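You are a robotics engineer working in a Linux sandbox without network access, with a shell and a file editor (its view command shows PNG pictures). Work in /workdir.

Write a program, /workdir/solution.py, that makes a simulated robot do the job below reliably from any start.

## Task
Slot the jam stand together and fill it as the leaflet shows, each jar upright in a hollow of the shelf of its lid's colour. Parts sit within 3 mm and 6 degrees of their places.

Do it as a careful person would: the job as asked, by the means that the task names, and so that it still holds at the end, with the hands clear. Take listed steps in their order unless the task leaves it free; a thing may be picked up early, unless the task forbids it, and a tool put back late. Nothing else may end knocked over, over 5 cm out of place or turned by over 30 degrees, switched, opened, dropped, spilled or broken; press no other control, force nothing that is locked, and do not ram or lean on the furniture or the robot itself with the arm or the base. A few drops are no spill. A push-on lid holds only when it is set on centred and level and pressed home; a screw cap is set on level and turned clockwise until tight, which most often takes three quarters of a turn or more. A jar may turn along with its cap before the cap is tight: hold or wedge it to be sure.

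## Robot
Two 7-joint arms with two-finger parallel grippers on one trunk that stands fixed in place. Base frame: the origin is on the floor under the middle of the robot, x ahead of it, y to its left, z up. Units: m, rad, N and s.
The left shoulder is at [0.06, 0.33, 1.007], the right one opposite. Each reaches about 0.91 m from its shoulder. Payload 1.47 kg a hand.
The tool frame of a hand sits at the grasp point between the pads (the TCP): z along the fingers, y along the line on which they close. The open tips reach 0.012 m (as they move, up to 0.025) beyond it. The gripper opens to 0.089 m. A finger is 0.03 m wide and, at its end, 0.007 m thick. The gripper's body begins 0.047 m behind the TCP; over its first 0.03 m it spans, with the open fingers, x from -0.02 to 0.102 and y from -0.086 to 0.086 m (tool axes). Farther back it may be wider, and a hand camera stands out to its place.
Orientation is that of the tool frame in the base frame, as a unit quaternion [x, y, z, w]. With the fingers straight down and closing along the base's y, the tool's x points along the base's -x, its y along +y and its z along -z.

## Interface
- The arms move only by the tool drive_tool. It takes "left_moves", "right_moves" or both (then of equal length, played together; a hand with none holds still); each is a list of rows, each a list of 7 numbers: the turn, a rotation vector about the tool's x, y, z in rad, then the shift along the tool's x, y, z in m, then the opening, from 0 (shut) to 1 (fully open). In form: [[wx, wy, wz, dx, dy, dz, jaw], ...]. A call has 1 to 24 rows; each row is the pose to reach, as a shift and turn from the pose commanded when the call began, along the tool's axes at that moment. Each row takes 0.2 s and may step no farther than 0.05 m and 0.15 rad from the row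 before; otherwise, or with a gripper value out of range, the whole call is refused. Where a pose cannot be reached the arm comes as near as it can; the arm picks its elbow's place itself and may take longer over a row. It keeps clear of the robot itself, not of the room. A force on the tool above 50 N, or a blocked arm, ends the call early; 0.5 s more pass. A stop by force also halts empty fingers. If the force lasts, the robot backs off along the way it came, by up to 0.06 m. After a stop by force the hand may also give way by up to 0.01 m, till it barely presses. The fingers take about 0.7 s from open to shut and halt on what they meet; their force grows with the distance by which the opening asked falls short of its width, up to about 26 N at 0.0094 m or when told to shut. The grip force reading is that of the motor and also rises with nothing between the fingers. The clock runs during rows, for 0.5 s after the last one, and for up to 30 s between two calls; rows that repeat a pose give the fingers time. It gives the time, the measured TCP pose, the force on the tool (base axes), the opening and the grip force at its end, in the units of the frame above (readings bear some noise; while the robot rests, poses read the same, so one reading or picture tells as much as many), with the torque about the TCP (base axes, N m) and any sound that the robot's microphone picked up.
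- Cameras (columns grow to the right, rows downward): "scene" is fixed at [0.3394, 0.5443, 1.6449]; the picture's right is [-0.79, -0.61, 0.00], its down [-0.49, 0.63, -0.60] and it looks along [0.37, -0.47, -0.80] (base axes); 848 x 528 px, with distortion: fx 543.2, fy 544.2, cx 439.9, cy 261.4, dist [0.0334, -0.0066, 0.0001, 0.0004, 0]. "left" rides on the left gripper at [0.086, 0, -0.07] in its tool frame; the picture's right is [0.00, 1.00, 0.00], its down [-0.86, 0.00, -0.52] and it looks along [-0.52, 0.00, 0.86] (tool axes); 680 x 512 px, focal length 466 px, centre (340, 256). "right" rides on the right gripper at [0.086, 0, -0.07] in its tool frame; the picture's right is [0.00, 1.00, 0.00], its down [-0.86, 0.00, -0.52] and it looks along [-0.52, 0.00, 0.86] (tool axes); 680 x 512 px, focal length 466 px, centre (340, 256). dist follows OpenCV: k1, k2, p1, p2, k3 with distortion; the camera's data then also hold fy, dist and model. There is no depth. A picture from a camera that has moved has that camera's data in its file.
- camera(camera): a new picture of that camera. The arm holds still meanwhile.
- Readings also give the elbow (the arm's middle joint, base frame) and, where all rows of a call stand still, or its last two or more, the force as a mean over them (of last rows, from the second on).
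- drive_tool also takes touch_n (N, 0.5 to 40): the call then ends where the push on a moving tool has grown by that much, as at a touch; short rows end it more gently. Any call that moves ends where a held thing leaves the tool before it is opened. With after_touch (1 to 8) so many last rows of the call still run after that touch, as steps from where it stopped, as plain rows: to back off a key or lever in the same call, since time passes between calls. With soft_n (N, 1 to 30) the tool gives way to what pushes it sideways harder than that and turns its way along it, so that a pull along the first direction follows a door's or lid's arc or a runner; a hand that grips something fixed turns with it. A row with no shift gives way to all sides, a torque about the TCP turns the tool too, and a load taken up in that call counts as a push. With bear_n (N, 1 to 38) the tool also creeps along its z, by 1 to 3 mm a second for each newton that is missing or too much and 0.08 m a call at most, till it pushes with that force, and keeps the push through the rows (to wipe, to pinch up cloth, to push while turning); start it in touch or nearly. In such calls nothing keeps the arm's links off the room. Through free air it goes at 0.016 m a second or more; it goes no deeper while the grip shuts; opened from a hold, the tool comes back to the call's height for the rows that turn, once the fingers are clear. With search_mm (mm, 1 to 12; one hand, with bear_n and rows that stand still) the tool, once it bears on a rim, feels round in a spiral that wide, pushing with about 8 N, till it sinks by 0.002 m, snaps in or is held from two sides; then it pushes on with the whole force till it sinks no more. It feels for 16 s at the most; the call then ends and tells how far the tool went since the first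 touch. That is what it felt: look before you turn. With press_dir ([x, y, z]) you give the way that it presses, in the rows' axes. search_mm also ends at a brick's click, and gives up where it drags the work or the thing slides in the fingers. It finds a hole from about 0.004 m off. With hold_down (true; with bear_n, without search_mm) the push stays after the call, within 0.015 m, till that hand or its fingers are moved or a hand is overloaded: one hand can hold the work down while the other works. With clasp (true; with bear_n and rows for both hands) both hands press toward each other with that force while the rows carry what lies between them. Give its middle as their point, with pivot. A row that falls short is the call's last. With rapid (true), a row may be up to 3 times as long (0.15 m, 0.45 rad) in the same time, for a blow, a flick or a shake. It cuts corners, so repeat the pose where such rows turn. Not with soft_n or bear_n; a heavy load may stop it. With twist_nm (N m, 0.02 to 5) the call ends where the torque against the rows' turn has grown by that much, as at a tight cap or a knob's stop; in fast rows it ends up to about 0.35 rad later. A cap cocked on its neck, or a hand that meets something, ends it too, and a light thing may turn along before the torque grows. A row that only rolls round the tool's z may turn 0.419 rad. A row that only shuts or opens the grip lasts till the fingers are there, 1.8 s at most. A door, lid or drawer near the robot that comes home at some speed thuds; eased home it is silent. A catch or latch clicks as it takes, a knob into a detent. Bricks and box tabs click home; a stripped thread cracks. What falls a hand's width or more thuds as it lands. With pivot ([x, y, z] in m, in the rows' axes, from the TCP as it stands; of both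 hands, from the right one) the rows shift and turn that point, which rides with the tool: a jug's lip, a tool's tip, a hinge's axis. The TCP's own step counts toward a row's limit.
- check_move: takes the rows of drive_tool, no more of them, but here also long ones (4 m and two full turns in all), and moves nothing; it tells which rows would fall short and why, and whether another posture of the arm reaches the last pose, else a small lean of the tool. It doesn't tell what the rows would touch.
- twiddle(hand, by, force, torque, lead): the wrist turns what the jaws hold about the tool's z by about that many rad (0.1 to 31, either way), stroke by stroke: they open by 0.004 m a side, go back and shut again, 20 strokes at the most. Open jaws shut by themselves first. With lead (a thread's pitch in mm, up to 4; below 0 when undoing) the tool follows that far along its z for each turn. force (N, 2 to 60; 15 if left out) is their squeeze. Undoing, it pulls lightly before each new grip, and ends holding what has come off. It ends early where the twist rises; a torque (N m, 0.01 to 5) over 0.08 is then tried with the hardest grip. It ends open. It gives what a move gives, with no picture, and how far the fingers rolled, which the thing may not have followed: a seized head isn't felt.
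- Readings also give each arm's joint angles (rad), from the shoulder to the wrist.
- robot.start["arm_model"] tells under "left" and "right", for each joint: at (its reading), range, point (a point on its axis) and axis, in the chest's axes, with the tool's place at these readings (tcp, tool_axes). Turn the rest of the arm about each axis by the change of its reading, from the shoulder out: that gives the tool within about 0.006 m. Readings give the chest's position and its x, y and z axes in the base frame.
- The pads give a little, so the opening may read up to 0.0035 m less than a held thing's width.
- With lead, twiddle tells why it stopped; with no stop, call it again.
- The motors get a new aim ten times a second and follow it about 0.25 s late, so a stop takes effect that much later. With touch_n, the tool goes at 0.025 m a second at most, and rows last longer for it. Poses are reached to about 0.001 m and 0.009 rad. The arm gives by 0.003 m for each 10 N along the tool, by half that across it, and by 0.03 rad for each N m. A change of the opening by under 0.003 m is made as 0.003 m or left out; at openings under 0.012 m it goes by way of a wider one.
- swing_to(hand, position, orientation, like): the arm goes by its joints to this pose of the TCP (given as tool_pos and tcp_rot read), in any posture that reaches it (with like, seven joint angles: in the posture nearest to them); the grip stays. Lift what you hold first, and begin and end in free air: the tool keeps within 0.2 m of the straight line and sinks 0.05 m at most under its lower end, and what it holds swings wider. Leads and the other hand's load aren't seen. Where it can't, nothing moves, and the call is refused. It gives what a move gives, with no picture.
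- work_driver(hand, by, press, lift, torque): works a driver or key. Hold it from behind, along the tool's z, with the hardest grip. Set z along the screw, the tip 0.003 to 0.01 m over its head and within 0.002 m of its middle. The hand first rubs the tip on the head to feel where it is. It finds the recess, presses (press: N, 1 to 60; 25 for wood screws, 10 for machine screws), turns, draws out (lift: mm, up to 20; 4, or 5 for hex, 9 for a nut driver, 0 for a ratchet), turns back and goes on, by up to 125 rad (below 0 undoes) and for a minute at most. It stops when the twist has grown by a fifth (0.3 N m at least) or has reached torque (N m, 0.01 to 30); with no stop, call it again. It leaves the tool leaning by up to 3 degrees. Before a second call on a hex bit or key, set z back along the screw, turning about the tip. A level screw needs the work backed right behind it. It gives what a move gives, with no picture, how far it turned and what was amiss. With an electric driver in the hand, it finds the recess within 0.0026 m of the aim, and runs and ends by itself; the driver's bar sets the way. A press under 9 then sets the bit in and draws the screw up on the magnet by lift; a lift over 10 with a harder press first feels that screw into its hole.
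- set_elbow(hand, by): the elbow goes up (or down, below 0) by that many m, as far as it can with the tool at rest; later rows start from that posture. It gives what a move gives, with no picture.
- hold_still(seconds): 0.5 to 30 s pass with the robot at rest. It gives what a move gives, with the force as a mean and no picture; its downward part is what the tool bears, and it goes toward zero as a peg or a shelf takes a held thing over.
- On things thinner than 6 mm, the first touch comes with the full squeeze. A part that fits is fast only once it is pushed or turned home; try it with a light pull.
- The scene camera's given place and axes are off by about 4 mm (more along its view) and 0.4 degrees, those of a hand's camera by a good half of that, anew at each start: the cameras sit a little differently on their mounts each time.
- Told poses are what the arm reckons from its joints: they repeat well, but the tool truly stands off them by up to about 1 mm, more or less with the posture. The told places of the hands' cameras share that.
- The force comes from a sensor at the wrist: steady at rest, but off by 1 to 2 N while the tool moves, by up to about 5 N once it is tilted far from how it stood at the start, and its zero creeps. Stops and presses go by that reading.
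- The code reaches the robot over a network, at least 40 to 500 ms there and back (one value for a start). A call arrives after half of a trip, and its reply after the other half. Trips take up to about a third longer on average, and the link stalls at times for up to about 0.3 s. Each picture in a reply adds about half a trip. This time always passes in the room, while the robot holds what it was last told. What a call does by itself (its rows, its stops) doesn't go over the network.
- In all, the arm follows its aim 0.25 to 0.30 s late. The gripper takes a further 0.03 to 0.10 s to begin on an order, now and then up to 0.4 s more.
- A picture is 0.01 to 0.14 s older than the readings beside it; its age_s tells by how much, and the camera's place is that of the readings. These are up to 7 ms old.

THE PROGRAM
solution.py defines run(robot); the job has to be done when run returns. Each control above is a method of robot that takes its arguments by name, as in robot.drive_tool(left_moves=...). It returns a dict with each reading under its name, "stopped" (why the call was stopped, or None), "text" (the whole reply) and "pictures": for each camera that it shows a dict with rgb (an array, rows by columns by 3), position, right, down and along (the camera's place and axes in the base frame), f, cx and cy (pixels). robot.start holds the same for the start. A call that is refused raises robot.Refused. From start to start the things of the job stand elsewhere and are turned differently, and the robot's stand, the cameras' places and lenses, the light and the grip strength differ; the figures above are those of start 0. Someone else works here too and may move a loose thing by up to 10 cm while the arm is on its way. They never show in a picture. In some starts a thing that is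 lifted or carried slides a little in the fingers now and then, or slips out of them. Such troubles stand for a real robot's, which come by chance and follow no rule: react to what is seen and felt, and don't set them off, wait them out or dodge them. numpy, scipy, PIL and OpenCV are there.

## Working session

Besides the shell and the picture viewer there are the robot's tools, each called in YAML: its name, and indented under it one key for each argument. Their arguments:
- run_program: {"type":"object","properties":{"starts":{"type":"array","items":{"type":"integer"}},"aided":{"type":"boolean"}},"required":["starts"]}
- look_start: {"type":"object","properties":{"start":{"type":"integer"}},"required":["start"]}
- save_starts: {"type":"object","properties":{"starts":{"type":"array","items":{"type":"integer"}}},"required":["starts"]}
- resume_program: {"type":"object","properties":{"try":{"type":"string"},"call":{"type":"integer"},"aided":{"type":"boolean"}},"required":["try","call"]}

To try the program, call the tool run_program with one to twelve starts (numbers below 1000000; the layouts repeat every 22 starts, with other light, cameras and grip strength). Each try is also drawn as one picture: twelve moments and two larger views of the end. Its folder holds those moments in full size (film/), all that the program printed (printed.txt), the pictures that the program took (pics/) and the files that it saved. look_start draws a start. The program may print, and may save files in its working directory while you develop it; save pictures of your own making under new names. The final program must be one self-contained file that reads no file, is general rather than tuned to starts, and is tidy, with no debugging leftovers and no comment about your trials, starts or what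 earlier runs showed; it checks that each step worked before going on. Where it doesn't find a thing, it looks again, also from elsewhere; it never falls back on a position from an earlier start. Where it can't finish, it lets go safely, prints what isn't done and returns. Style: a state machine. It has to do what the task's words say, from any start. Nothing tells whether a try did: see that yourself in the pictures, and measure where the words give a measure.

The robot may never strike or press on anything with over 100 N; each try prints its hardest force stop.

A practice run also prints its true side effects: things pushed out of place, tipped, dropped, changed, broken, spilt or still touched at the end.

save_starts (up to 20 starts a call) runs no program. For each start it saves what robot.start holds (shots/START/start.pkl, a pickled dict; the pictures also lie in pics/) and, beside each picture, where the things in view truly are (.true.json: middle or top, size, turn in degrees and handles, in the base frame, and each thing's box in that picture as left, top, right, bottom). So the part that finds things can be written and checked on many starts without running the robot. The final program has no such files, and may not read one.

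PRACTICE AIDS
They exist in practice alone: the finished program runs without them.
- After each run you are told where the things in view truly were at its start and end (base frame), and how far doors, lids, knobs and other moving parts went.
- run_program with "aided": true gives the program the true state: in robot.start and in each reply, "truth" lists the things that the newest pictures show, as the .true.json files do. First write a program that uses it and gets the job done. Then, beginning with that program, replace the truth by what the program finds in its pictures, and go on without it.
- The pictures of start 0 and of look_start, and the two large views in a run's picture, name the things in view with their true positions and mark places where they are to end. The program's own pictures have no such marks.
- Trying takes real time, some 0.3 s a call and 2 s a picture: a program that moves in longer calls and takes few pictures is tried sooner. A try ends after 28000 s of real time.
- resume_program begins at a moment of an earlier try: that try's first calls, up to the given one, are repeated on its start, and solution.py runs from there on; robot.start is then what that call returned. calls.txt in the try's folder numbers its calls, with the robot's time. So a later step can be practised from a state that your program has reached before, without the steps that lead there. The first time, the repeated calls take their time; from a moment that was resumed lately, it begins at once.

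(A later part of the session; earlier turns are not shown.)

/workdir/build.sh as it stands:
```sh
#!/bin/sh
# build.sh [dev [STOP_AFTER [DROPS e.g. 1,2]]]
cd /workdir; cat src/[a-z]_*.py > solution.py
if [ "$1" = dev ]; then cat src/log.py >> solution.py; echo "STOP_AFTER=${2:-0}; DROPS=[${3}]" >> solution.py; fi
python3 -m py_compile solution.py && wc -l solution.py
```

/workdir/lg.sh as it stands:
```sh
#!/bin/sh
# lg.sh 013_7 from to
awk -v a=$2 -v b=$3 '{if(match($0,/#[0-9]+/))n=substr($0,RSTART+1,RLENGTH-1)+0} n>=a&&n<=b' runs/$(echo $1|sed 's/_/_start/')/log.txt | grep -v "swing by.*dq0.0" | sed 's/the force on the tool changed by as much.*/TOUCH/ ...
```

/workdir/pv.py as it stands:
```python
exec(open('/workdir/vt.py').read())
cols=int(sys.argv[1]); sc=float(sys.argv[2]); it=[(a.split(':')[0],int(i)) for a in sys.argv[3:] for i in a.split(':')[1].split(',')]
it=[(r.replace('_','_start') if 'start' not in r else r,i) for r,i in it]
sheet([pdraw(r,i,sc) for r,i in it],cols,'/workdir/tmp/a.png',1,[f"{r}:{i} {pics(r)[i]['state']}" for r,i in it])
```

View /workdir/tmp/a.png

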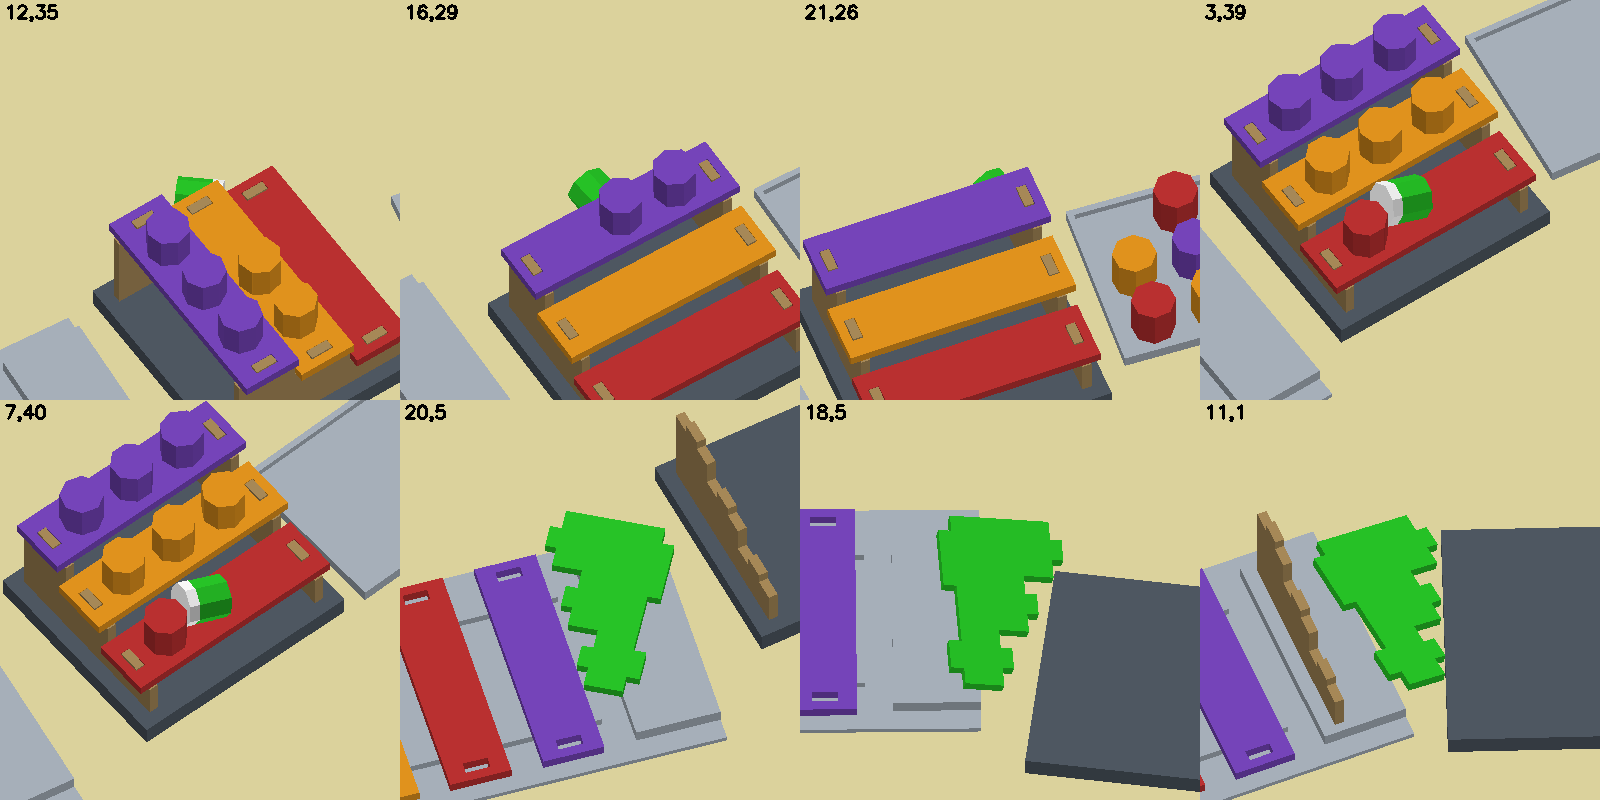

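```bash
cd /workdir && mkdir -p old/src_048 && cp src/*.py old/src_048/ && ./build.sh dev 0 4,6,7,10,13
```

```text
2238 solution.py
```

run_program:
  starts: [164,169,172,174,166,162,154,175]
  aided: true

```text
start 164: the program ran to its end; ended at 1234 s after 569 calls; force stops 0; side effects: jam strawberry1 was dropped, not set down; jam blueberry1 was dropped, not set down; jam blueberry2 was dropped, not set down; jam apricot1 was dropped, not set down; picture: runs/048_start164/film.png
truly, at the start (base frame, m): slate foot middle [0.661, -0.234, 0.76], turned -94.0 degrees; stepped side middle [0.713, -0.017, 0.815], turned -103.0 degrees; stepped side middle [0.703, -0.061, 0.815], turned -103.0 degrees; red jar shelf middle [0.753, 0.146, 0.768], turned -13.0 degrees; red jam jar middle [0.558, -0.403, 0.776], turned -103.0 degrees; red jam jar middle [0.585, -0.528, 0.776], turned -143.0 degrees; red jam jar middle [0.651, -0.483, 0.776], turned 177.0 degrees; orange jar shelf middle [0.773, 0.232, 0.768], turned -13.0 degrees; orange jam jar middle [0.545, -0.459, 0.776], turned -63.0 degrees; orange jam jar middle [0.611, -0.415, 0.776], turned -103.0 degrees; orange jam jar middle [0.641, -0.552, 0.776], turned 79.0 degrees; purple jar shelf middle [0.732, 0.061, 0.768], turned -13.0 degrees; purple jam jar middle [0.532, -0.516, 0.776], turned -23.0 degrees; purple jam jar middle [0.598, -0.471, 0.776], turned -63.0 degrees; purple jam jar middle [0.663, -0.426, 0.776], turned -103.0 degrees; rimmed jar board middle [0.598, -0.471, 0.756], turned -103.0 degrees
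truly, at the end (base frame, m): slate foot middle [0.661, -0.234, 0.76], turned -94.0 degrees; stepped side middle [0.654, -0.33, 0.816], turned -94.0 degrees; stepped side middle [0.668, -0.138, 0.816], turned -94.0 degrees; red jar shelf middle [0.6, -0.229, 0.811], turned -94.0 degrees; red jam jar middle [0.596, -0.288, 0.831], turned 55.0 degrees; red jam jar middle [0.6, -0.23, 0.831], turned 77.0 degrees; red jam jar middle [0.604, -0.172, 0.831], turned 173.0 degrees; orange jar shelf middle [0.661, -0.234, 0.839], turned -94.0 degrees; orange jam jar middle [0.661, -0.234, 0.859], turned -171.0 degrees; orange jam jar middle [0.665, -0.176, 0.859], turned -124.0 degrees; orange jam jar middle [0.657, -0.292, 0.859], turned 90.0 degrees; purple jar shelf middle [0.722, -0.239, 0.867], turned 86.0 degrees; purple jam jar middle [0.717, -0.297, 0.887], turned -57.0 degrees; purple jam jar middle [0.721, -0.238, 0.887], turned -171.0 degrees; purple jam jar middle [0.726, -0.181, 0.887], turned -20.0 degrees
#134 CARRY: the part left the fingers
#224 press [('1.5', 'red shelf', -3)]
#252 CARRY: the part left the fingers
#296 CARRY: the part left the fingers
#400 CARRY: the part left the fingers
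#494 CARRY: the part left the fingers
#568 The stand is built and filled.
#569 t 1233.4 MB 505

start 169: the program ran to its end; ended at 1212 s after 620 calls; force stops 0; side effects: none; picture: runs/048_start169/film.png
truly, at the start (base frame, m): slate foot middle [0.605, -0.444, 0.76], turned -120.0 degrees; stepped side middle [0.7, -0.241, 0.815], turned -131.0 degrees; stepped side middle [0.671, -0.275, 0.815], turned -131.0 degrees; red jar shelf middle [0.809, -0.113, 0.768], turned -41.0 degrees; red jam jar middle [0.402, -0.54, 0.776], turned -121.0 degrees; red jam jar middle [0.389, -0.667, 0.776], turned -161.0 degrees; red jam jar middle [0.465, -0.645, 0.776], turned 159.0 degrees; orange jar shelf middle [0.866, -0.047, 0.768], turned -41.0 degrees; orange jam jar middle [0.372, -0.59, 0.776], turned -81.0 degrees; orange jam jar middle [0.448, -0.568, 0.776], turned -121.0 degrees; orange jam jar middle [0.435, -0.695, 0.776], turned -161.0 degrees; purple jar shelf middle [0.752, -0.18, 0.768], turned -41.0 degrees; purple jam jar middle [0.342, -0.639, 0.776], turned -41.0 degrees; purple jam jar middle [0.418, -0.618, 0.776], turned -81.0 degrees; purple jam jar middle [0.495, -0.596, 0.776], turned -121.0 degrees; ribbed parts board middle [0.777, -0.151, 0.759], turned -131.0 degrees
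truly, at the end (base frame, m): slate foot middle [0.605, -0.444, 0.76], turned -120.0 degrees; stepped side middle [0.653, -0.36, 0.816], turned -119.0 degrees; stepped side middle [0.558, -0.528, 0.816], turned -120.0 degrees; red jar shelf middle [0.552, -0.414, 0.811], turned -119.0 degrees; red jam jar middle [0.581, -0.364, 0.831], turned -31.0 degrees; red jam jar middle [0.552, -0.414, 0.831], turned -28.0 degrees; red jam jar middle [0.523, -0.464, 0.831], turned -81.0 degrees; orange jar shelf middle [0.605, -0.444, 0.839], turned -120.0 degrees; orange jam jar middle [0.577, -0.495, 0.859], turned 72.0 degrees; orange jam jar middle [0.634, -0.393, 0.859], turned -106.0 degrees; orange jam jar middle [0.606, -0.444, 0.859], turned 29.0 degrees; purple jar shelf middle [0.658, -0.474, 0.867], turned -119.0 degrees; purple jam jar middle [0.687, -0.424, 0.887], turned 125.0 degrees; purple jam jar middle [0.63, -0.525, 0.887], turned 145.0 degrees; purple jam jar middle [0.658, -0.474, 0.887], turned -72.0 degrees; rimmed jar board middle [0.419, -0.617, 0.756], turned -121.0 degrees
#131 CARRY: the part left the fingers
#254 CARRY: the part left the fingers
#301 CARRY: the part left the fingers
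#368 APPROACH: the orange jar is not where it was
#411 CARRY: the part left the fingers
#547 CARRY: the part left the fingers
#619 The stand is built and filled.
#620 t 1212.1 MB 503

start 172: the program ran to its end; ended at 1546 s after 658 calls; force stops 0; side effects: none; picture: runs/048_start172/film.png
truly, at the start (base frame, m): slate foot middle [0.547, -0.414, 0.76], turned -124.0 degrees; stepped side middle [0.718, -0.242, 0.815], turned -116.0 degrees; stepped side middle [0.698, -0.282, 0.815], turned -116.0 degrees; red jar shelf middle [0.792, -0.091, 0.768], turned -26.0 degrees; red jam jar middle [0.419, -0.539, 0.776], turned -121.0 degrees; red jam jar middle [0.405, -0.667, 0.776], turned -161.0 degrees; red jam jar middle [0.481, -0.645, 0.776], turned 159.0 degrees; orange jar shelf middle [0.83, -0.012, 0.768], turned -26.0 degrees; orange jam jar middle [0.389, -0.589, 0.776], turned -81.0 degrees; orange jam jar middle [0.466, -0.568, 0.776], turned -121.0 degrees; orange jam jar middle [0.451, -0.695, 0.776], turned -161.0 degrees; purple jar shelf middle [0.753, -0.17, 0.768], turned -26.0 degrees; purple jam jar middle [0.359, -0.638, 0.776], turned -41.0 degrees; purple jam jar middle [0.435, -0.617, 0.776], turned -81.0 degrees; purple jam jar middle [0.512, -0.596, 0.776], turned -121.0 degrees; rimmed jar board middle [0.435, -0.617, 0.756], turned -121.0 degrees
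truly, at the end (base frame, m): slate foot middle [0.547, -0.414, 0.76], turned -124.0 degrees; stepped side middle [0.493, -0.493, 0.817], turned -124.0 degrees; stepped side middle [0.601, -0.335, 0.816], turned -124.0 degrees; red jar shelf middle [0.497, -0.379, 0.811], turned -124.0 degrees; red jam jar middle [0.53, -0.331, 0.831], turned 144.0 degrees; red jam jar middle [0.497, -0.379, 0.831], turned -59.0 degrees; red jam jar middle [0.464, -0.428, 0.831], turned 169.0 degrees; orange jar shelf middle [0.548, -0.413, 0.839], turned -124.0 degrees; orange jam jar middle [0.58, -0.366, 0.859], turned -177.0 degrees; orange jam jar middle [0.547, -0.414, 0.859], turned 16.0 degrees; orange jam jar middle [0.515, -0.461, 0.859], turned 121.0 degrees; purple jar shelf middle [0.598, -0.448, 0.867], turned -124.0 degrees; purple jam jar middle [0.565, -0.495, 0.887], turned -77.0 degrees; purple jam jar middle [0.63, -0.4, 0.887], turned 151.0 degrees; purple jam jar middle [0.598, -0.447, 0.887], turned -8.0 degrees; rimmed jar board middle [0.435, -0.617, 0.756], turned -121.0 degrees
#32 missing [('jar', 'purple')]
#60 SEAT: the side has slid in the fingers
#94 CARRY: the side has slid in the fingers
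#164 CARRY: the part left the fingers
#213 press [('1.4', 'orange shelf', -3)]
#277 CARRY: the part left the fingers
#322 CARRY: the part left the fingers
#480 CARRY: the part left the fingers
#574 CARRY: the part left the fingers
#587 APPROACH: the red jar is not where it was
#657 The stand is built and filled.
#658 t 1545.1 MB 503

start 174: the program ran to its end; ended at 1286 s after 598 calls; force stops 0; side effects: none; picture: runs/048_start174/film.png
truly, at the start (base frame, m): slate foot middle [0.7, -0.216, 0.76], turned -89.0 degrees; stepped side middle [0.647, 0.01, 0.815], turned -100.0 degrees; stepped side middle [0.639, -0.034, 0.815], turned -100.0 degrees; red jar shelf middle [0.676, 0.176, 0.768], turned -10.0 degrees; red jam jar middle [0.597, -0.391, 0.776], turned -95.0 degrees; red jam jar middle [0.64, -0.511, 0.776], turned -135.0 degrees; red jam jar middle [0.699, -0.458, 0.776], turned -175.0 degrees; orange jar shelf middle [0.691, 0.262, 0.768], turned -10.0 degrees; orange jam jar middle [0.591, -0.449, 0.776], turned -55.0 degrees; orange jam jar middle [0.65, -0.396, 0.776], turned -95.0 degrees; orange jam jar middle [0.694, -0.516, 0.776], turned -135.0 degrees; purple jar shelf middle [0.661, 0.089, 0.768], turned -10.0 degrees; purple jam jar middle [0.586, -0.507, 0.776], turned -15.0 degrees; purple jam jar middle [0.645, -0.454, 0.776], turned -55.0 degrees; purple jam jar middle [0.704, -0.401, 0.776], turned -95.0 degrees; rimmed jar board middle [0.645, -0.454, 0.756], turned -95.0 degrees
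truly, at the end (base frame, m): slate foot middle [0.7, -0.216, 0.76], turned -89.0 degrees; stepped side middle [0.698, -0.121, 0.817], turned -89.0 degrees; stepped side middle [0.702, -0.312, 0.816], turned -89.0 degrees; red jar shelf middle [0.639, -0.218, 0.811], turned -89.0 degrees; red jam jar middle [0.638, -0.16, 0.831], turned -124.0 degrees; red jam jar middle [0.639, -0.217, 0.831], turned 108.0 degrees; red jam jar middle [0.64, -0.276, 0.831], turned -159.0 degrees; orange jar shelf middle [0.7, -0.216, 0.84], turned -89.0 degrees; orange jam jar middle [0.699, -0.217, 0.86], turned 77.0 degrees; orange jam jar middle [0.7, -0.274, 0.859], turned -95.0 degrees; orange jam jar middle [0.699, -0.158, 0.86], turned -59.0 degrees; purple jar shelf middle [0.761, -0.215, 0.867], turned 91.0 degrees; purple jam jar middle [0.761, -0.215, 0.887], turned -17.0 degrees; purple jam jar middle [0.761, -0.157, 0.887], turned 36.0 degrees; purple jam jar middle [0.762, -0.274, 0.887], turned -134.0 degrees
#121 press [('1.5', 'purple shelf', -3)]
#155 CARRY: the part left the fingers
#255 CARRY: the part left the fingers
#310 CARRY: the part left the fingers
#404 CARRY: the part left the fingers
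#523 CARRY: the part left the fingers
#597 The stand is built and filled.
#598 t 1286.1 MB 472

start 166: the program ran to its end; ended at 1577 s after 827 calls; force stops 0; side effects: jam apricot1 was dropped, not set down; jam blueberry2 was dropped, not set down; jam blueberry0 was dropped, not set down; rack shelf apricot was dropped, not set down; picture: runs/048_start166/film.png
truly, at the start (base frame, m): slate foot middle [0.609, -0.032, 0.76], turned 8.0 degrees; stepped side middle [0.578, 0.172, 0.815], turned -87.0 degrees; stepped side middle [0.58, 0.127, 0.815], turned -87.0 degrees; red jar shelf middle [0.568, 0.34, 0.768], turned 3.0 degrees; red jam jar middle [0.543, -0.23, 0.776], turned -94.0 degrees; red jam jar middle [0.589, -0.35, 0.776], turned -134.0 degrees; red jam jar middle [0.647, -0.296, 0.776], turned -174.0 degrees; orange jar shelf middle [0.563, 0.427, 0.768], turned 3.0 degrees; orange jam jar middle [0.539, -0.288, 0.776], turned -54.0 degrees; orange jam jar middle [0.597, -0.234, 0.776], turned -94.0 degrees; orange jam jar middle [0.642, -0.354, 0.776], turned -134.0 degrees; purple jar shelf middle [0.573, 0.252, 0.768], turned 3.0 degrees; purple jam jar middle [0.535, -0.346, 0.776], turned -14.0 degrees; purple jam jar middle [0.593, -0.292, 0.776], turned -54.0 degrees; purple jam jar middle [0.651, -0.238, 0.776], turned -94.0 degrees; ribbed parts board middle [0.571, 0.29, 0.759], turned -87.0 degrees
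truly, at the end (base frame, m): slate foot middle [0.609, -0.032, 0.76], turned 8.0 degrees; stepped side middle [0.704, -0.019, 0.816], turned 8.0 degrees; stepped side middle [0.514, -0.045, 0.816], turned 8.0 degrees; red jar shelf middle [0.618, -0.092, 0.811], turned -172.0 degrees; red jam jar middle [0.675, -0.084, 0.831], turned -163.0 degrees; red jam jar middle [0.618, -0.091, 0.831], turned -22.0 degrees; red jam jar middle [0.561, -0.099, 0.831], turned 163.0 degrees; orange jar shelf middle [0.609, -0.032, 0.839], turned -173.0 degrees; orange jam jar middle [0.552, -0.04, 0.859], turned -76.0 degrees; orange jam jar middle [0.608, -0.032, 0.859], turned -178.0 degrees; orange jam jar middle [0.667, -0.024, 0.859], turned -172.0 degrees; purple jar shelf middle [0.601, 0.029, 0.867], turned 7.0 degrees; purple jam jar middle [0.658, 0.036, 0.887], turned 96.0 degrees; purple jam jar middle [0.601, 0.028, 0.887], turned -166.0 degrees; purple jam jar middle [0.544, 0.021, 0.887], turned -5.0 degrees
#49 CARRY: the side has slid in the fingers
#117 CARRY: the side has slid in the fingers
#120 CARRY: the stand is not where it was
#123 CARRY: the stand is not where it was
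#126 CARRY: the stand is not where it was
#213 SEAT: the side has slid in the fingers
#293 CARRY: the part left the fingers
#394 CARRY: the part left the fingers
#446 CARRY: the part left the fingers
#579 CARRY: the part left the fingers
#674 CARRY: the part left the fingers
#677 SEEK: the move was stopped
#775 SEAT: the arm fell short
#826 The stand is built and filled.
#827 t 1576.9 MB 508

start 162: the program ran to its end; ended at 1639 s after 657 calls; force stops 0; side effects: jam apricot0 was dropped, not set down; jam blueberry0 was dropped, not set down; jam strawberry0 was dropped, not set down; rack shelf apricot was dropped, not set down; picture: runs/048_start162/film.png
truly, at the start (base frame, m): slate foot middle [0.647, -0.046, 0.76], turned 18.0 degrees; stepped side middle [0.614, 0.173, 0.815], turned -86.0 degrees; stepped side middle [0.617, 0.128, 0.815], turned -86.0 degrees; red jar shelf middle [0.602, 0.341, 0.768], turned 4.0 degrees; red jam jar middle [0.594, -0.24, 0.776], turned -82.0 degrees; red jam jar middle [0.664, -0.347, 0.776], turned -122.0 degrees; red jam jar middle [0.709, -0.282, 0.776], turned -162.0 degrees; orange jar shelf middle [0.596, 0.429, 0.768], turned 4.0 degrees; orange jam jar middle [0.602, -0.297, 0.776], turned -42.0 degrees; orange jam jar middle [0.647, -0.232, 0.776], turned -82.0 degrees; orange jam jar middle [0.717, -0.339, 0.776], turned -122.0 degrees; purple jar shelf middle [0.608, 0.253, 0.768], turned 4.0 degrees; purple jam jar middle [0.61, -0.355, 0.776], turned -2.0 degrees; purple jam jar middle [0.655, -0.29, 0.776], turned -42.0 degrees; purple jam jar middle [0.701, -0.225, 0.776], turned -82.0 degrees; ribbed parts board middle [0.606, 0.291, 0.759], turned -86.0 degrees
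truly, at the end (base frame, m): slate foot middle [0.647, -0.046, 0.76], turned 18.0 degrees; stepped side middle [0.555, -0.075, 0.816], turned 18.0 degrees; stepped side middle [0.738, -0.017, 0.816], turned 17.0 degrees; red jar shelf middle [0.665, -0.104, 0.811], turned 18.0 degrees; red jam jar middle [0.61, -0.122, 0.831], turned -132.0 degrees; red jam jar middle [0.721, -0.087, 0.831], turned -66.0 degrees; red jam jar middle [0.665, -0.104, 0.831], turned -68.0 degrees; orange jar shelf middle [0.647, -0.046, 0.839], turned -163.0 degrees; orange jam jar middle [0.647, -0.046, 0.859], turned -174.0 degrees; orange jam jar middle [0.702, -0.029, 0.859], turned 24.0 degrees; orange jam jar middle [0.591, -0.063, 0.859], turned -180.0 degrees; purple jar shelf middle [0.628, 0.012, 0.867], turned 17.0 degrees; purple jam jar middle [0.628, 0.012, 0.887], turned 23.0 degrees; purple jam jar middle [0.573, -0.005, 0.887], turned -52.0 degrees; purple jam jar middle [0.684, 0.029, 0.887], turned 164.0 degrees
#145 CARRY: the part left the fingers
#246 CARRY: the part left the fingers
#264 press [('1.4', 'orange shelf', -3)]
#320 CARRY: the part left the fingers
#431 CARRY: the part left the fingers
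#503 APPROACH: this is no red jar
#567 CARRY: the part left the fingers
#633 press [('1.3', 'red shelf', -3)]
#656 The stand is built and filled.
#657 t 1638.1 MB 506

start 154: the program ran to its end; ended at 2318 s after 1137 calls; force stops 0; side effects: jam apricot1 broken; spilled 24 ml or g; something was spilt; picture: runs/048_start154/film.png
truly, at the start (base frame, m): slate foot middle [0.741, -0.071, 0.76], turned -13.0 degrees; stepped side middle [0.715, 0.163, 0.815], turned -99.0 degrees; stepped side middle [0.709, 0.119, 0.815], turned -99.0 degrees; red jar shelf middle [0.741, 0.329, 0.768], turned -9.0 degrees; red jam jar middle [0.632, -0.265, 0.776], turned -94.0 degrees; red jam jar middle [0.678, -0.384, 0.776], turned -134.0 degrees; red jam jar middle [0.736, -0.33, 0.776], turned -174.0 degrees; orange jar shelf middle [0.754, 0.416, 0.768], turned -9.0 degrees; orange jam jar middle [0.628, -0.323, 0.776], turned -54.0 degrees; orange jam jar middle [0.686, -0.268, 0.776], turned -94.0 degrees; orange jam jar middle [0.732, -0.388, 0.776], turned -134.0 degrees; purple jar shelf middle [0.727, 0.242, 0.768], turned -9.0 degrees; purple jam jar middle [0.625, -0.381, 0.776], turned -14.0 degrees; purple jam jar middle [0.682, -0.326, 0.776], turned -54.0 degrees; purple jam jar middle [0.746, -0.265, 0.776], turned -77.0 degrees; copper hopper middle [0.182, -0.793, 0.773], turned 133.0 degrees
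truly, at the end (base frame, m): slate foot middle [0.741, -0.071, 0.76], turned -13.0 degrees; stepped side middle [0.647, -0.05, 0.816], turned -13.0 degrees; stepped side middle [0.834, -0.093, 0.816], turned -13.0 degrees; red jar shelf middle [0.727, -0.131, 0.811], turned -13.0 degrees; red jam jar middle [0.632, -0.265, 0.776], turned -94.0 degrees; red jam jar middle [0.68, -0.383, 0.776], turned -134.0 degrees; red jam jar middle [0.736, -0.33, 0.776], turned -174.0 degrees; orange jar shelf middle [0.741, -0.072, 0.839], turned -13.0 degrees; orange jam jar middle [0.797, -0.084, 0.859], turned -112.0 degrees; orange jam jar middle [-5.469, 9.563, -59.999], turned 69.0 degrees; orange jam jar middle [0.741, -0.072, 0.859], turned -119.0 degrees; purple jar shelf middle [0.754, -0.012, 0.867], turned -13.0 degrees; purple jam jar middle [0.697, 0.002, 0.887], turned -25.0 degrees; purple jam jar middle [0.754, -0.012, 0.887], turned -37.0 degrees; purple jam jar middle [0.81, -0.026, 0.887], turned -87.0 degrees
#60 CARRY: the side has slid in the fingers
#143 SEAT: the side does not go in
#166 CHECK: the stand is not where it was
#267 SEAT: the side does not go in
#343 CARRY: the part left the fingers
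#457 press [('1.3', 'red shelf', -3)]
#487 CARRY: the part left the fingers
#532 CARRY: the part left the fingers
#633 CARRY: the part left the fingers
#1136 Not done: still to be put in: orange jar, red jar, red jar, red jar
#1137 t 2317.3 MB 501

start 175: the program ran to its end; ended at 1859 s after 722 calls; force stops 0; side effects: none; picture: runs/048_start175/film.png
truly, at the start (base frame, m): slate foot middle [0.631, -0.149, 0.76], turned -95.0 degrees; stepped side middle [0.705, 0.056, 0.815], turned -90.0 degrees; stepped side middle [0.704, 0.011, 0.815], turned -90.0 degrees; red jar shelf middle [0.706, 0.224, 0.768], turned 0.0 degrees; red jam jar middle [0.575, -0.326, 0.776], turned -98.0 degrees; red jam jar middle [0.613, -0.448, 0.776], turned -138.0 degrees; red jam jar middle [0.674, -0.398, 0.776], turned -178.0 degrees; orange jar shelf middle [0.707, 0.312, 0.768], turned 0.0 degrees; orange jam jar middle [0.567, -0.383, 0.776], turned -58.0 degrees; orange jam jar middle [0.628, -0.333, 0.776], turned -98.0 degrees; orange jam jar middle [0.666, -0.455, 0.776], turned -138.0 degrees; purple jar shelf middle [0.706, 0.136, 0.768], turned 0.0 degrees; purple jam jar middle [0.559, -0.44, 0.776], turned -18.0 degrees; purple jam jar middle [0.62, -0.39, 0.776], turned -58.0 degrees; purple jam jar middle [0.682, -0.34, 0.776], turned -98.0 degrees; rimmed jar board middle [0.62, -0.39, 0.756], turned -98.0 degrees
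truly, at the end (base frame, m): slate foot middle [0.631, -0.149, 0.76], turned -95.0 degrees; stepped side middle [0.638, -0.053, 0.816], turned -94.0 degrees; stepped side middle [0.623, -0.244, 0.817], turned -94.0 degrees; red jar shelf middle [0.57, -0.144, 0.812], turned 85.0 degrees; red jam jar middle [0.575, -0.326, 0.776], turned -98.0 degrees; red jam jar middle [0.613, -0.448, 0.776], turned -138.0 degrees; red jam jar middle [0.674, -0.398, 0.776], turned -178.0 degrees; orange jar shelf middle [0.631, -0.148, 0.839], turned -94.0 degrees; orange jam jar middle [0.567, -0.383, 0.776], turned -58.0 degrees; orange jam jar middle [0.628, -0.333, 0.776], turned -98.0 degrees; orange jam jar middle [0.666, -0.455, 0.776], turned -138.0 degrees; purple jar shelf middle [0.692, -0.153, 0.867], turned -95.0 degrees; purple jam jar middle [0.688, -0.211, 0.887], turned -173.0 degrees; purple jam jar middle [0.692, -0.153, 0.887], turned -42.0 degrees
#49 CARRY: the side has slid in the fingers
#189 SEAT: the purple shelf does not go in
#192 CARRY: the stand is not where it was
#195 CARRY: the purple shelf is not seen in the fingers
#198 CARRY: the purple shelf is not seen in the fingers
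#199 CARRY: the part left the fingers
#217 press [('5.9', 'side', 1)]
#217 press [('5.9', 'side', 1)]
#217 press [('5.9', 'side', 1)]
#250 press [('1.6', 'side', 1)]
#325 CARRY: the part left the fingers
#425 CARRY: the part left the fingers
#471 CARRY: the part left the fingers
#721 Not done: still to be put in: purple jar, orange jar, orange jar, orange jar, red jar, red jar, red jar
#722 t 1859.0 MB 505
```

```bash
cd /workdir; sh lg.sh 048_175 44 200 | grep -vE " pic | n[0-9]+  at" | cut -c1-130 | awk 'NR<=75'
```

```text
     fit side n50 s0.65 d[0.1 0.2 -1.1 1.4 0.1 0.1]
CARRY #46 t99
     fit side n49 s0.64 d[-0.1 2.8 -1.4 0.8 0.2 0.1]
     fit side n50 s0.80 d[3.2 3.5 2.5 1.1 0.2 0.7]
     fit side n50 s0.88 d[18.0 18.4 2.2 -0.4 1.4 0.1]
!! CARRY: the side has slid in the fingers
RECOVER #49 t105
CARRY #49 t105
     fit foot n65 s0.96 d[0.0 0.0 -0.1 0.4 -1.2 -0.0]
GAUGE #52 t108
  #53 t111 l swing by[233.5 -636.7 -49.7] dq2.0 off0.2 
     fit foot n172 s0.98 d[-0.3 1.2 -0.9 -0.6 0.1 -0.6]
     fit side n226 s0.89 d[13.5 -0.1 -0.0 0.0 0.5 1.5]
SEAT #56 t113
  #58 t119 l swing by[-233.2 636.8 50.4] dq2.0 off0.0 
  #61 t124 r n1 T3 at[649.8 -246.8 858.5] home[-0.3 0.1 15.3] F[-0.7 0.4 -0.2] w8.8  
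  #64 t127 r n2 T3 at[649.8 -246.4 848.8] home[-0.3 0.5 5.6] F[-0.7 0.2 -1.8] w8.8  TOUCH
  #65 t129 r n2 T8 at[649.7 -246.3 844.6] home[-0.4 0.6 1.4] F[-1.2 0.2 1.6] w9.2  TOUCH
RELEASE #65 t129
CHECK #68 t133
     fit foot n140 s0.96 d[0.2 -0.1 2.2 0.3 0.1 0.1]
     fit side n136 s0.89 d[3.2 7.2 0.7 0.6 0.5 0.9]
  off si[1.2 -0.2 0.9]
PLAN #71 t135
  == side left cost 0.5 lean 15 at[-0.0 3.7 48.2] w9 from[706.1 55.9 768.3] to[638.2 -53.5 770.1] 
APPROACH #71 t135
  #73 t140 r swing by[-320.3 -333.4 50.6] dq1.1 off0.0 
  #75 t144 l swing by[366.1 -519.0 -50.8] dq1.2 off0.5 
     fit side n148 s0.83 d[0.1 -0.4 0.9 -0.5 0.0 0.4]
     fit side n142 s0.84 d[0.1 0.1 -0.5 0.0 -0.3 0.0]
GRASP #80 t150
  #81 t154 l n2 T3 at[709.6 56.3 817.0] err[0.1 -0.0 0.0] F[0.9 -0.2 0.1] w20.0  
     fit side n44 s0.87 d[0.2 -0.1 2.4 -0.7 0.2 0.0]
CARRY #84 t157
     fit side n38 s0.84 d[-0.0 1.9 -1.9 0.3 -0.0 -0.0]
     fit stand n173 s0.87 d[-0.2 0.0 -0.6 -0.9 0.6 -0.1]
SEAT #87 t161
  #89 t165 l n1 T3 at[642.3 -53.1 834.1] home[0.0 0.1 16.0] F[0.9 0.0 -0.7] w8.8  
     fit side n38 s0.81 d[-0.3 0.4 -0.6 -0.0 -0.0 -0.1]
  #92 t168 l n2 T3 at[642.9 -53.3 823.9] home[0.6 -0.0 5.7] F[2.1 -0.5 -1.5] w8.8  TOUCH
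  #93 t170 l n2 T8 at[642.6 -52.8 818.3] home[0.3 0.5 0.1] F[1.0 0.2 -0.1] w8.8  TOUCH
RELEASE #93 t170
CHECK #96 t174
     fit stand n140 s0.85 d[-0.1 0.3 -0.2 0.1 -0.1 0.1]
     fit side n148 s0.92 d[1.7 -3.0 2.6 0.1 0.2 0.5]
  off si[-0.6 0.1 0.3]
PLAN #99 t176
  == purple shelf right cost 0.7 lean 42 at[-3.9 0.0 17.2] w58 from[706.4 136.1 773.0] to[692.2 -153.5 872.4] 
APPROACH #99 t176
  #101 t182 l swing by[-302.3 627.1 50.4] dq1.4 off0.0 
  #103 t187 r swing by[364.1 711.0 -50.2] dq1.7 off0.4 
     fit shelf n234 s0.95 d[0.0 -0.8 2.3 -0.7 -0.8 0.5]
     fit shelf n196 s0.94 d[0.0 -0.8 0.1 -0.4 0.5 0.4]
GRASP #108 t194
  #109 t196 r n2 T3 at[701.5 135.7 791.0] err[0.1 -0.1 -0.2] F[-1.3 0.7 0.8] w70.0  
     fit shelf n174 s0.84 d[-0.0 -0.2 -2.0 -0.1 -1.4 0.2]
CARRY #112 t200
     fit shelf n174 s0.86 d[-1.4 1.4 -0.7 -0.2 -0.0 0.2]
     fit stand n203 s0.80 d[0.2 -0.2 -1.4 0.3 0.0 -0.1]
     fit side n125 s0.74 d[0.1 -0.1 0.5 -0.0 0.0 -0.0]
     fit side n0 s0.00 d[-0.0 -0.0 0.0 0.0 -0.0 0.0]
SEAT #116 t209
  #118 t213 r n1 T3 at[685.8 -156.8 906.0] home[-4.8 0.5 17.0] F[-2.4 -0.7 -0.6] w58.0  
     fit shelf n174 s0.88 d[-0.8 0.9 -1.0 0.1 -0.1 0.4]
  #121 t215 r n2 T3 at[690.8 -157.6 900.3] home[0.2 -0.2 11.7] F[-2.0 -0.8 0.2] w58.0  TOUCH
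  #122 t216 r n2 T5 at[690.9 -157.4 900.0] home[0.3 -0.0 11.4] F[-2.0 -1.0 -0.1] w58.0  TOUCH
  #124 t218 r n1 T3 at[688.4 -157.3 906.8] home[-2.2 0.1 18.2] F[-1.7 -0.8 -0.7] w58.0  TOUCH
     fit shelf n174 s0.87 d[-2.3 -40.7 2.2 -0.1 -0.1 0.0]
  #127 t221 r n2 T3 at[690.9 -156.4 900.5] home[0.3 0.2 11.8] F[-2.1 -0.5 0.4] w58.0  TOUCH
  #128 t222 r n2 T5 at[690.7 -156.6 900.3] home[0.1 0.0 11.6] F[-1.6 -0.6 0.3] w58.0  TOUCH
  #130 t224 r n1 T3 at[686.5 -156.1 907.4] home[-4.1 0.5 18.7] F[-1.0 -0.5 -0.5] w58.0  TOUCH
     fit shelf n174 s0.89 d[-0.3 -34.4 -0.4 -0.5 0.2 -0.1]
  #133 t227 r n2 T3 at[692.3 -155.9 900.5] home[1.5 -0.3 11.7] F[-2.0 -0.6 0.2] w58.0  TOUCH
  #134 t228 r n2 T5 at[692.3 -155.6 900.3] home[1.5 -0.0 11.5] F[-1.8 -0.9 0.0] w58.0  TOUCH
  #136 t230 r n1 T3 at[688.8 -155.6 906.4] home[-2.0 -0.0 17.6] F[-2.0 -0.8 -1.5] w58.0  TOUCH
```

```bash
cd /workdir && sh lg.sh 048_175 114 260 | grep -E " pic |fit (shelf|stand|side)|off|!!" | cut -c1-90 | awk '/ pic /{printf "\n%s %s",$1,$3;next}{printf " |%s",$0}' | sed 's/   */ /g' | cut -c1-200 | head -34
```

```text
#116 28 | fit shelf n174 s0.86 d[-1.4 1.4 -0.7 -0.2 -0.0 0.2] | fit stand n203 s0.80 d[0.2 -0.2 -1.4 0.3 0.0 -0.1] | fit side n125 s0.74 d[0.1 -0.1 0.5 -0.0 0.0 -0.0] | fit side n0 s0.00 d[-0.0 -0.0 0
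#119 29 | fit shelf n174 s0.88 d[-0.8 0.9 -1.0 0.1 -0.1 0.4]
#125 30 | fit shelf n174 s0.87 d[-2.3 -40.7 2.2 -0.1 -0.1 0.0]
#131 31 | fit shelf n174 s0.89 d[-0.3 -34.4 -0.4 -0.5 0.2 -0.1]
#137 32 | fit shelf n163 s0.89 d[2.2 -42.7 -0.9 -0.1 -0.0 0.1]
#143 33 | fit shelf n163 s0.89 d[-0.3 -41.3 -3.5 -0.1 0.0 0.2]
#149 34 | fit shelf n163 s0.90 d[1.3 -36.8 0.5 -0.2 0.1 -0.3]
#155 35 | fit shelf n160 s0.85 d[2.4 -43.5 0.7 -0.3 -0.0 0.1]
#161 36 | fit shelf n154 s0.82 d[1.1 -51.8 -3.6 -0.3 0.0 -0.2]
#167 37 | fit shelf n151 s0.86 d[2.0 -49.5 1.3 -0.3 0.0 -0.2]
#173 38 | fit shelf n151 s0.89 d[1.7 -32.0 0.2 -0.1 0.1 -0.1]
#179 39 | fit shelf n150 s0.90 d[-0.4 -25.5 1.7 -0.0 -0.3 -0.1]
#185 40 | fit shelf n149 s0.88 d[2.1 -25.0 1.0 -0.2 0.2 0.1] |!! SEAT: the purple shelf does not go in
#192 41 | fit shelf n150 s0.13 d[-1.6 4.6 7.6 -0.7 -0.2 -0.3] | fit shelf n150 s0.13 d[0.1 -17.6 17.1 -1.3 -0.3 0.3] | fit shelf n189 s0.83 d[41.5 -412.6 11.3 0.2 -0.1 -5.1] | fit stand n239 s0.53 d[0
#195 42 | fit shelf n192 s0.18 d[3.2 -8.0 -8.2 0.3 0.3 -0.4] | fit shelf n195 s0.21 d[14.5 -28.3 -10.9 0.8 0.4 0.4] | fit shelf n196 s0.20 d[17.5 -32.4 -7.8 1.0 0.4 0.6] | fit shelf n190 s0.17 d[10.3 
#198 43 | fit shelf n192 s0.17 d[1.9 -7.9 -6.3 0.2 0.3 -0.5] | fit shelf n192 s0.20 d[4.4 -12.9 0.8 -0.0 0.7 -0.5] | fit shelf n195 s0.18 d[17.1 -15.8 -0.6 0.4 0.5 -0.2] | fit shelf n191 s0.20 d[9.9 -
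#203 44
#205 45 | #207 t323 r swing by[104.9 120.7 1.1] dq3.0 off0.3 
#209 46 | fit stand n536 s0.48 d[0.2 -0.5 2.6 0.9 -0.9 0.1] | fit stand n586 s0.47 d[0.6 0.2 0.6 -1.6 -0.7 0.4] | fit stand n673 s0.45 d[0.9 0.1 -0.7 0.1 -0.0 -0.5] | fit shelf n498 s0.69 d[0.1 0.3 0.
#211 47
#213 48 | #215 t368 r swing by[104.0 122.1 0.4] dq1.1 off0.1 
#217 49 | fit stand n333 s0.76 d[0.1 -0.0 3.7 0.2 -0.3 -0.2] | fit stand n410 s0.82 d[0.2 -0.9 5.6 -1.2 -0.4 0.9] | fit stand n279 s0.82 d[0.2 -0.1 3.1 -0.8 0.9 -0.1] | fit shelf n529 s0.91 d[-6.3 -4.
#220 50 | fit side n103 s0.69 d[0.0 0.0 1.3 0.2 0.6 0.1]
#222 51 | fit side n78 s0.86 d[0.1 0.1 -0.5 -0.0 -0.2 -0.0]
#225 52 | fit side n0 s0.00 d[0.0 -0.0 -0.0 0.0 0.0 0.0]
#230 53 | fit side n44 s0.87 d[0.4 1.4 -0.6 0.5 0.1 0.0] | fit stand n144 s0.72 d[-0.2 -0.0 0.7 0.9 -0.4 0.3]
#233 54 | fit side n44 s0.84 d[0.1 -0.6 0.3 -0.2 0.2 0.0]
#242 55 | fit stand n130 s0.86 d[0.1 0.1 -1.8 -0.2 -0.0 0.1] | fit side n150 s0.86 d[1.8 -1.1 4.0 0.1 0.1 0.3] | off si[-0.2 0.1 0.7]
#244 56
#246 57 | #248 t424 r swing by[105.1 121.2 -0.3] dq1.3 off0.1 
#250 58 | fit stand n506 s0.78 d[0.3 -0.2 -1.7 0.4 -0.4 -1.0] | fit stand n597 s0.74 d[0.3 0.4 -0.3 -0.2 0.6 0.2] | fit stand n417 s0.80 d[0.1 -0.1 -0.8 -0.6 1.3 0.1] | fit shelf n528 s0.21 d[5.9 -3.6
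#257 59 | fit stand n230 s0.90 d[-0.3 0.6 -0.3 -0.8 -0.0 -0.2]
```

```bash
cd /workdir && python3 pv.py 3 0.9 048_175:28,29,30,36,41,45
```

```text
(no output)
```

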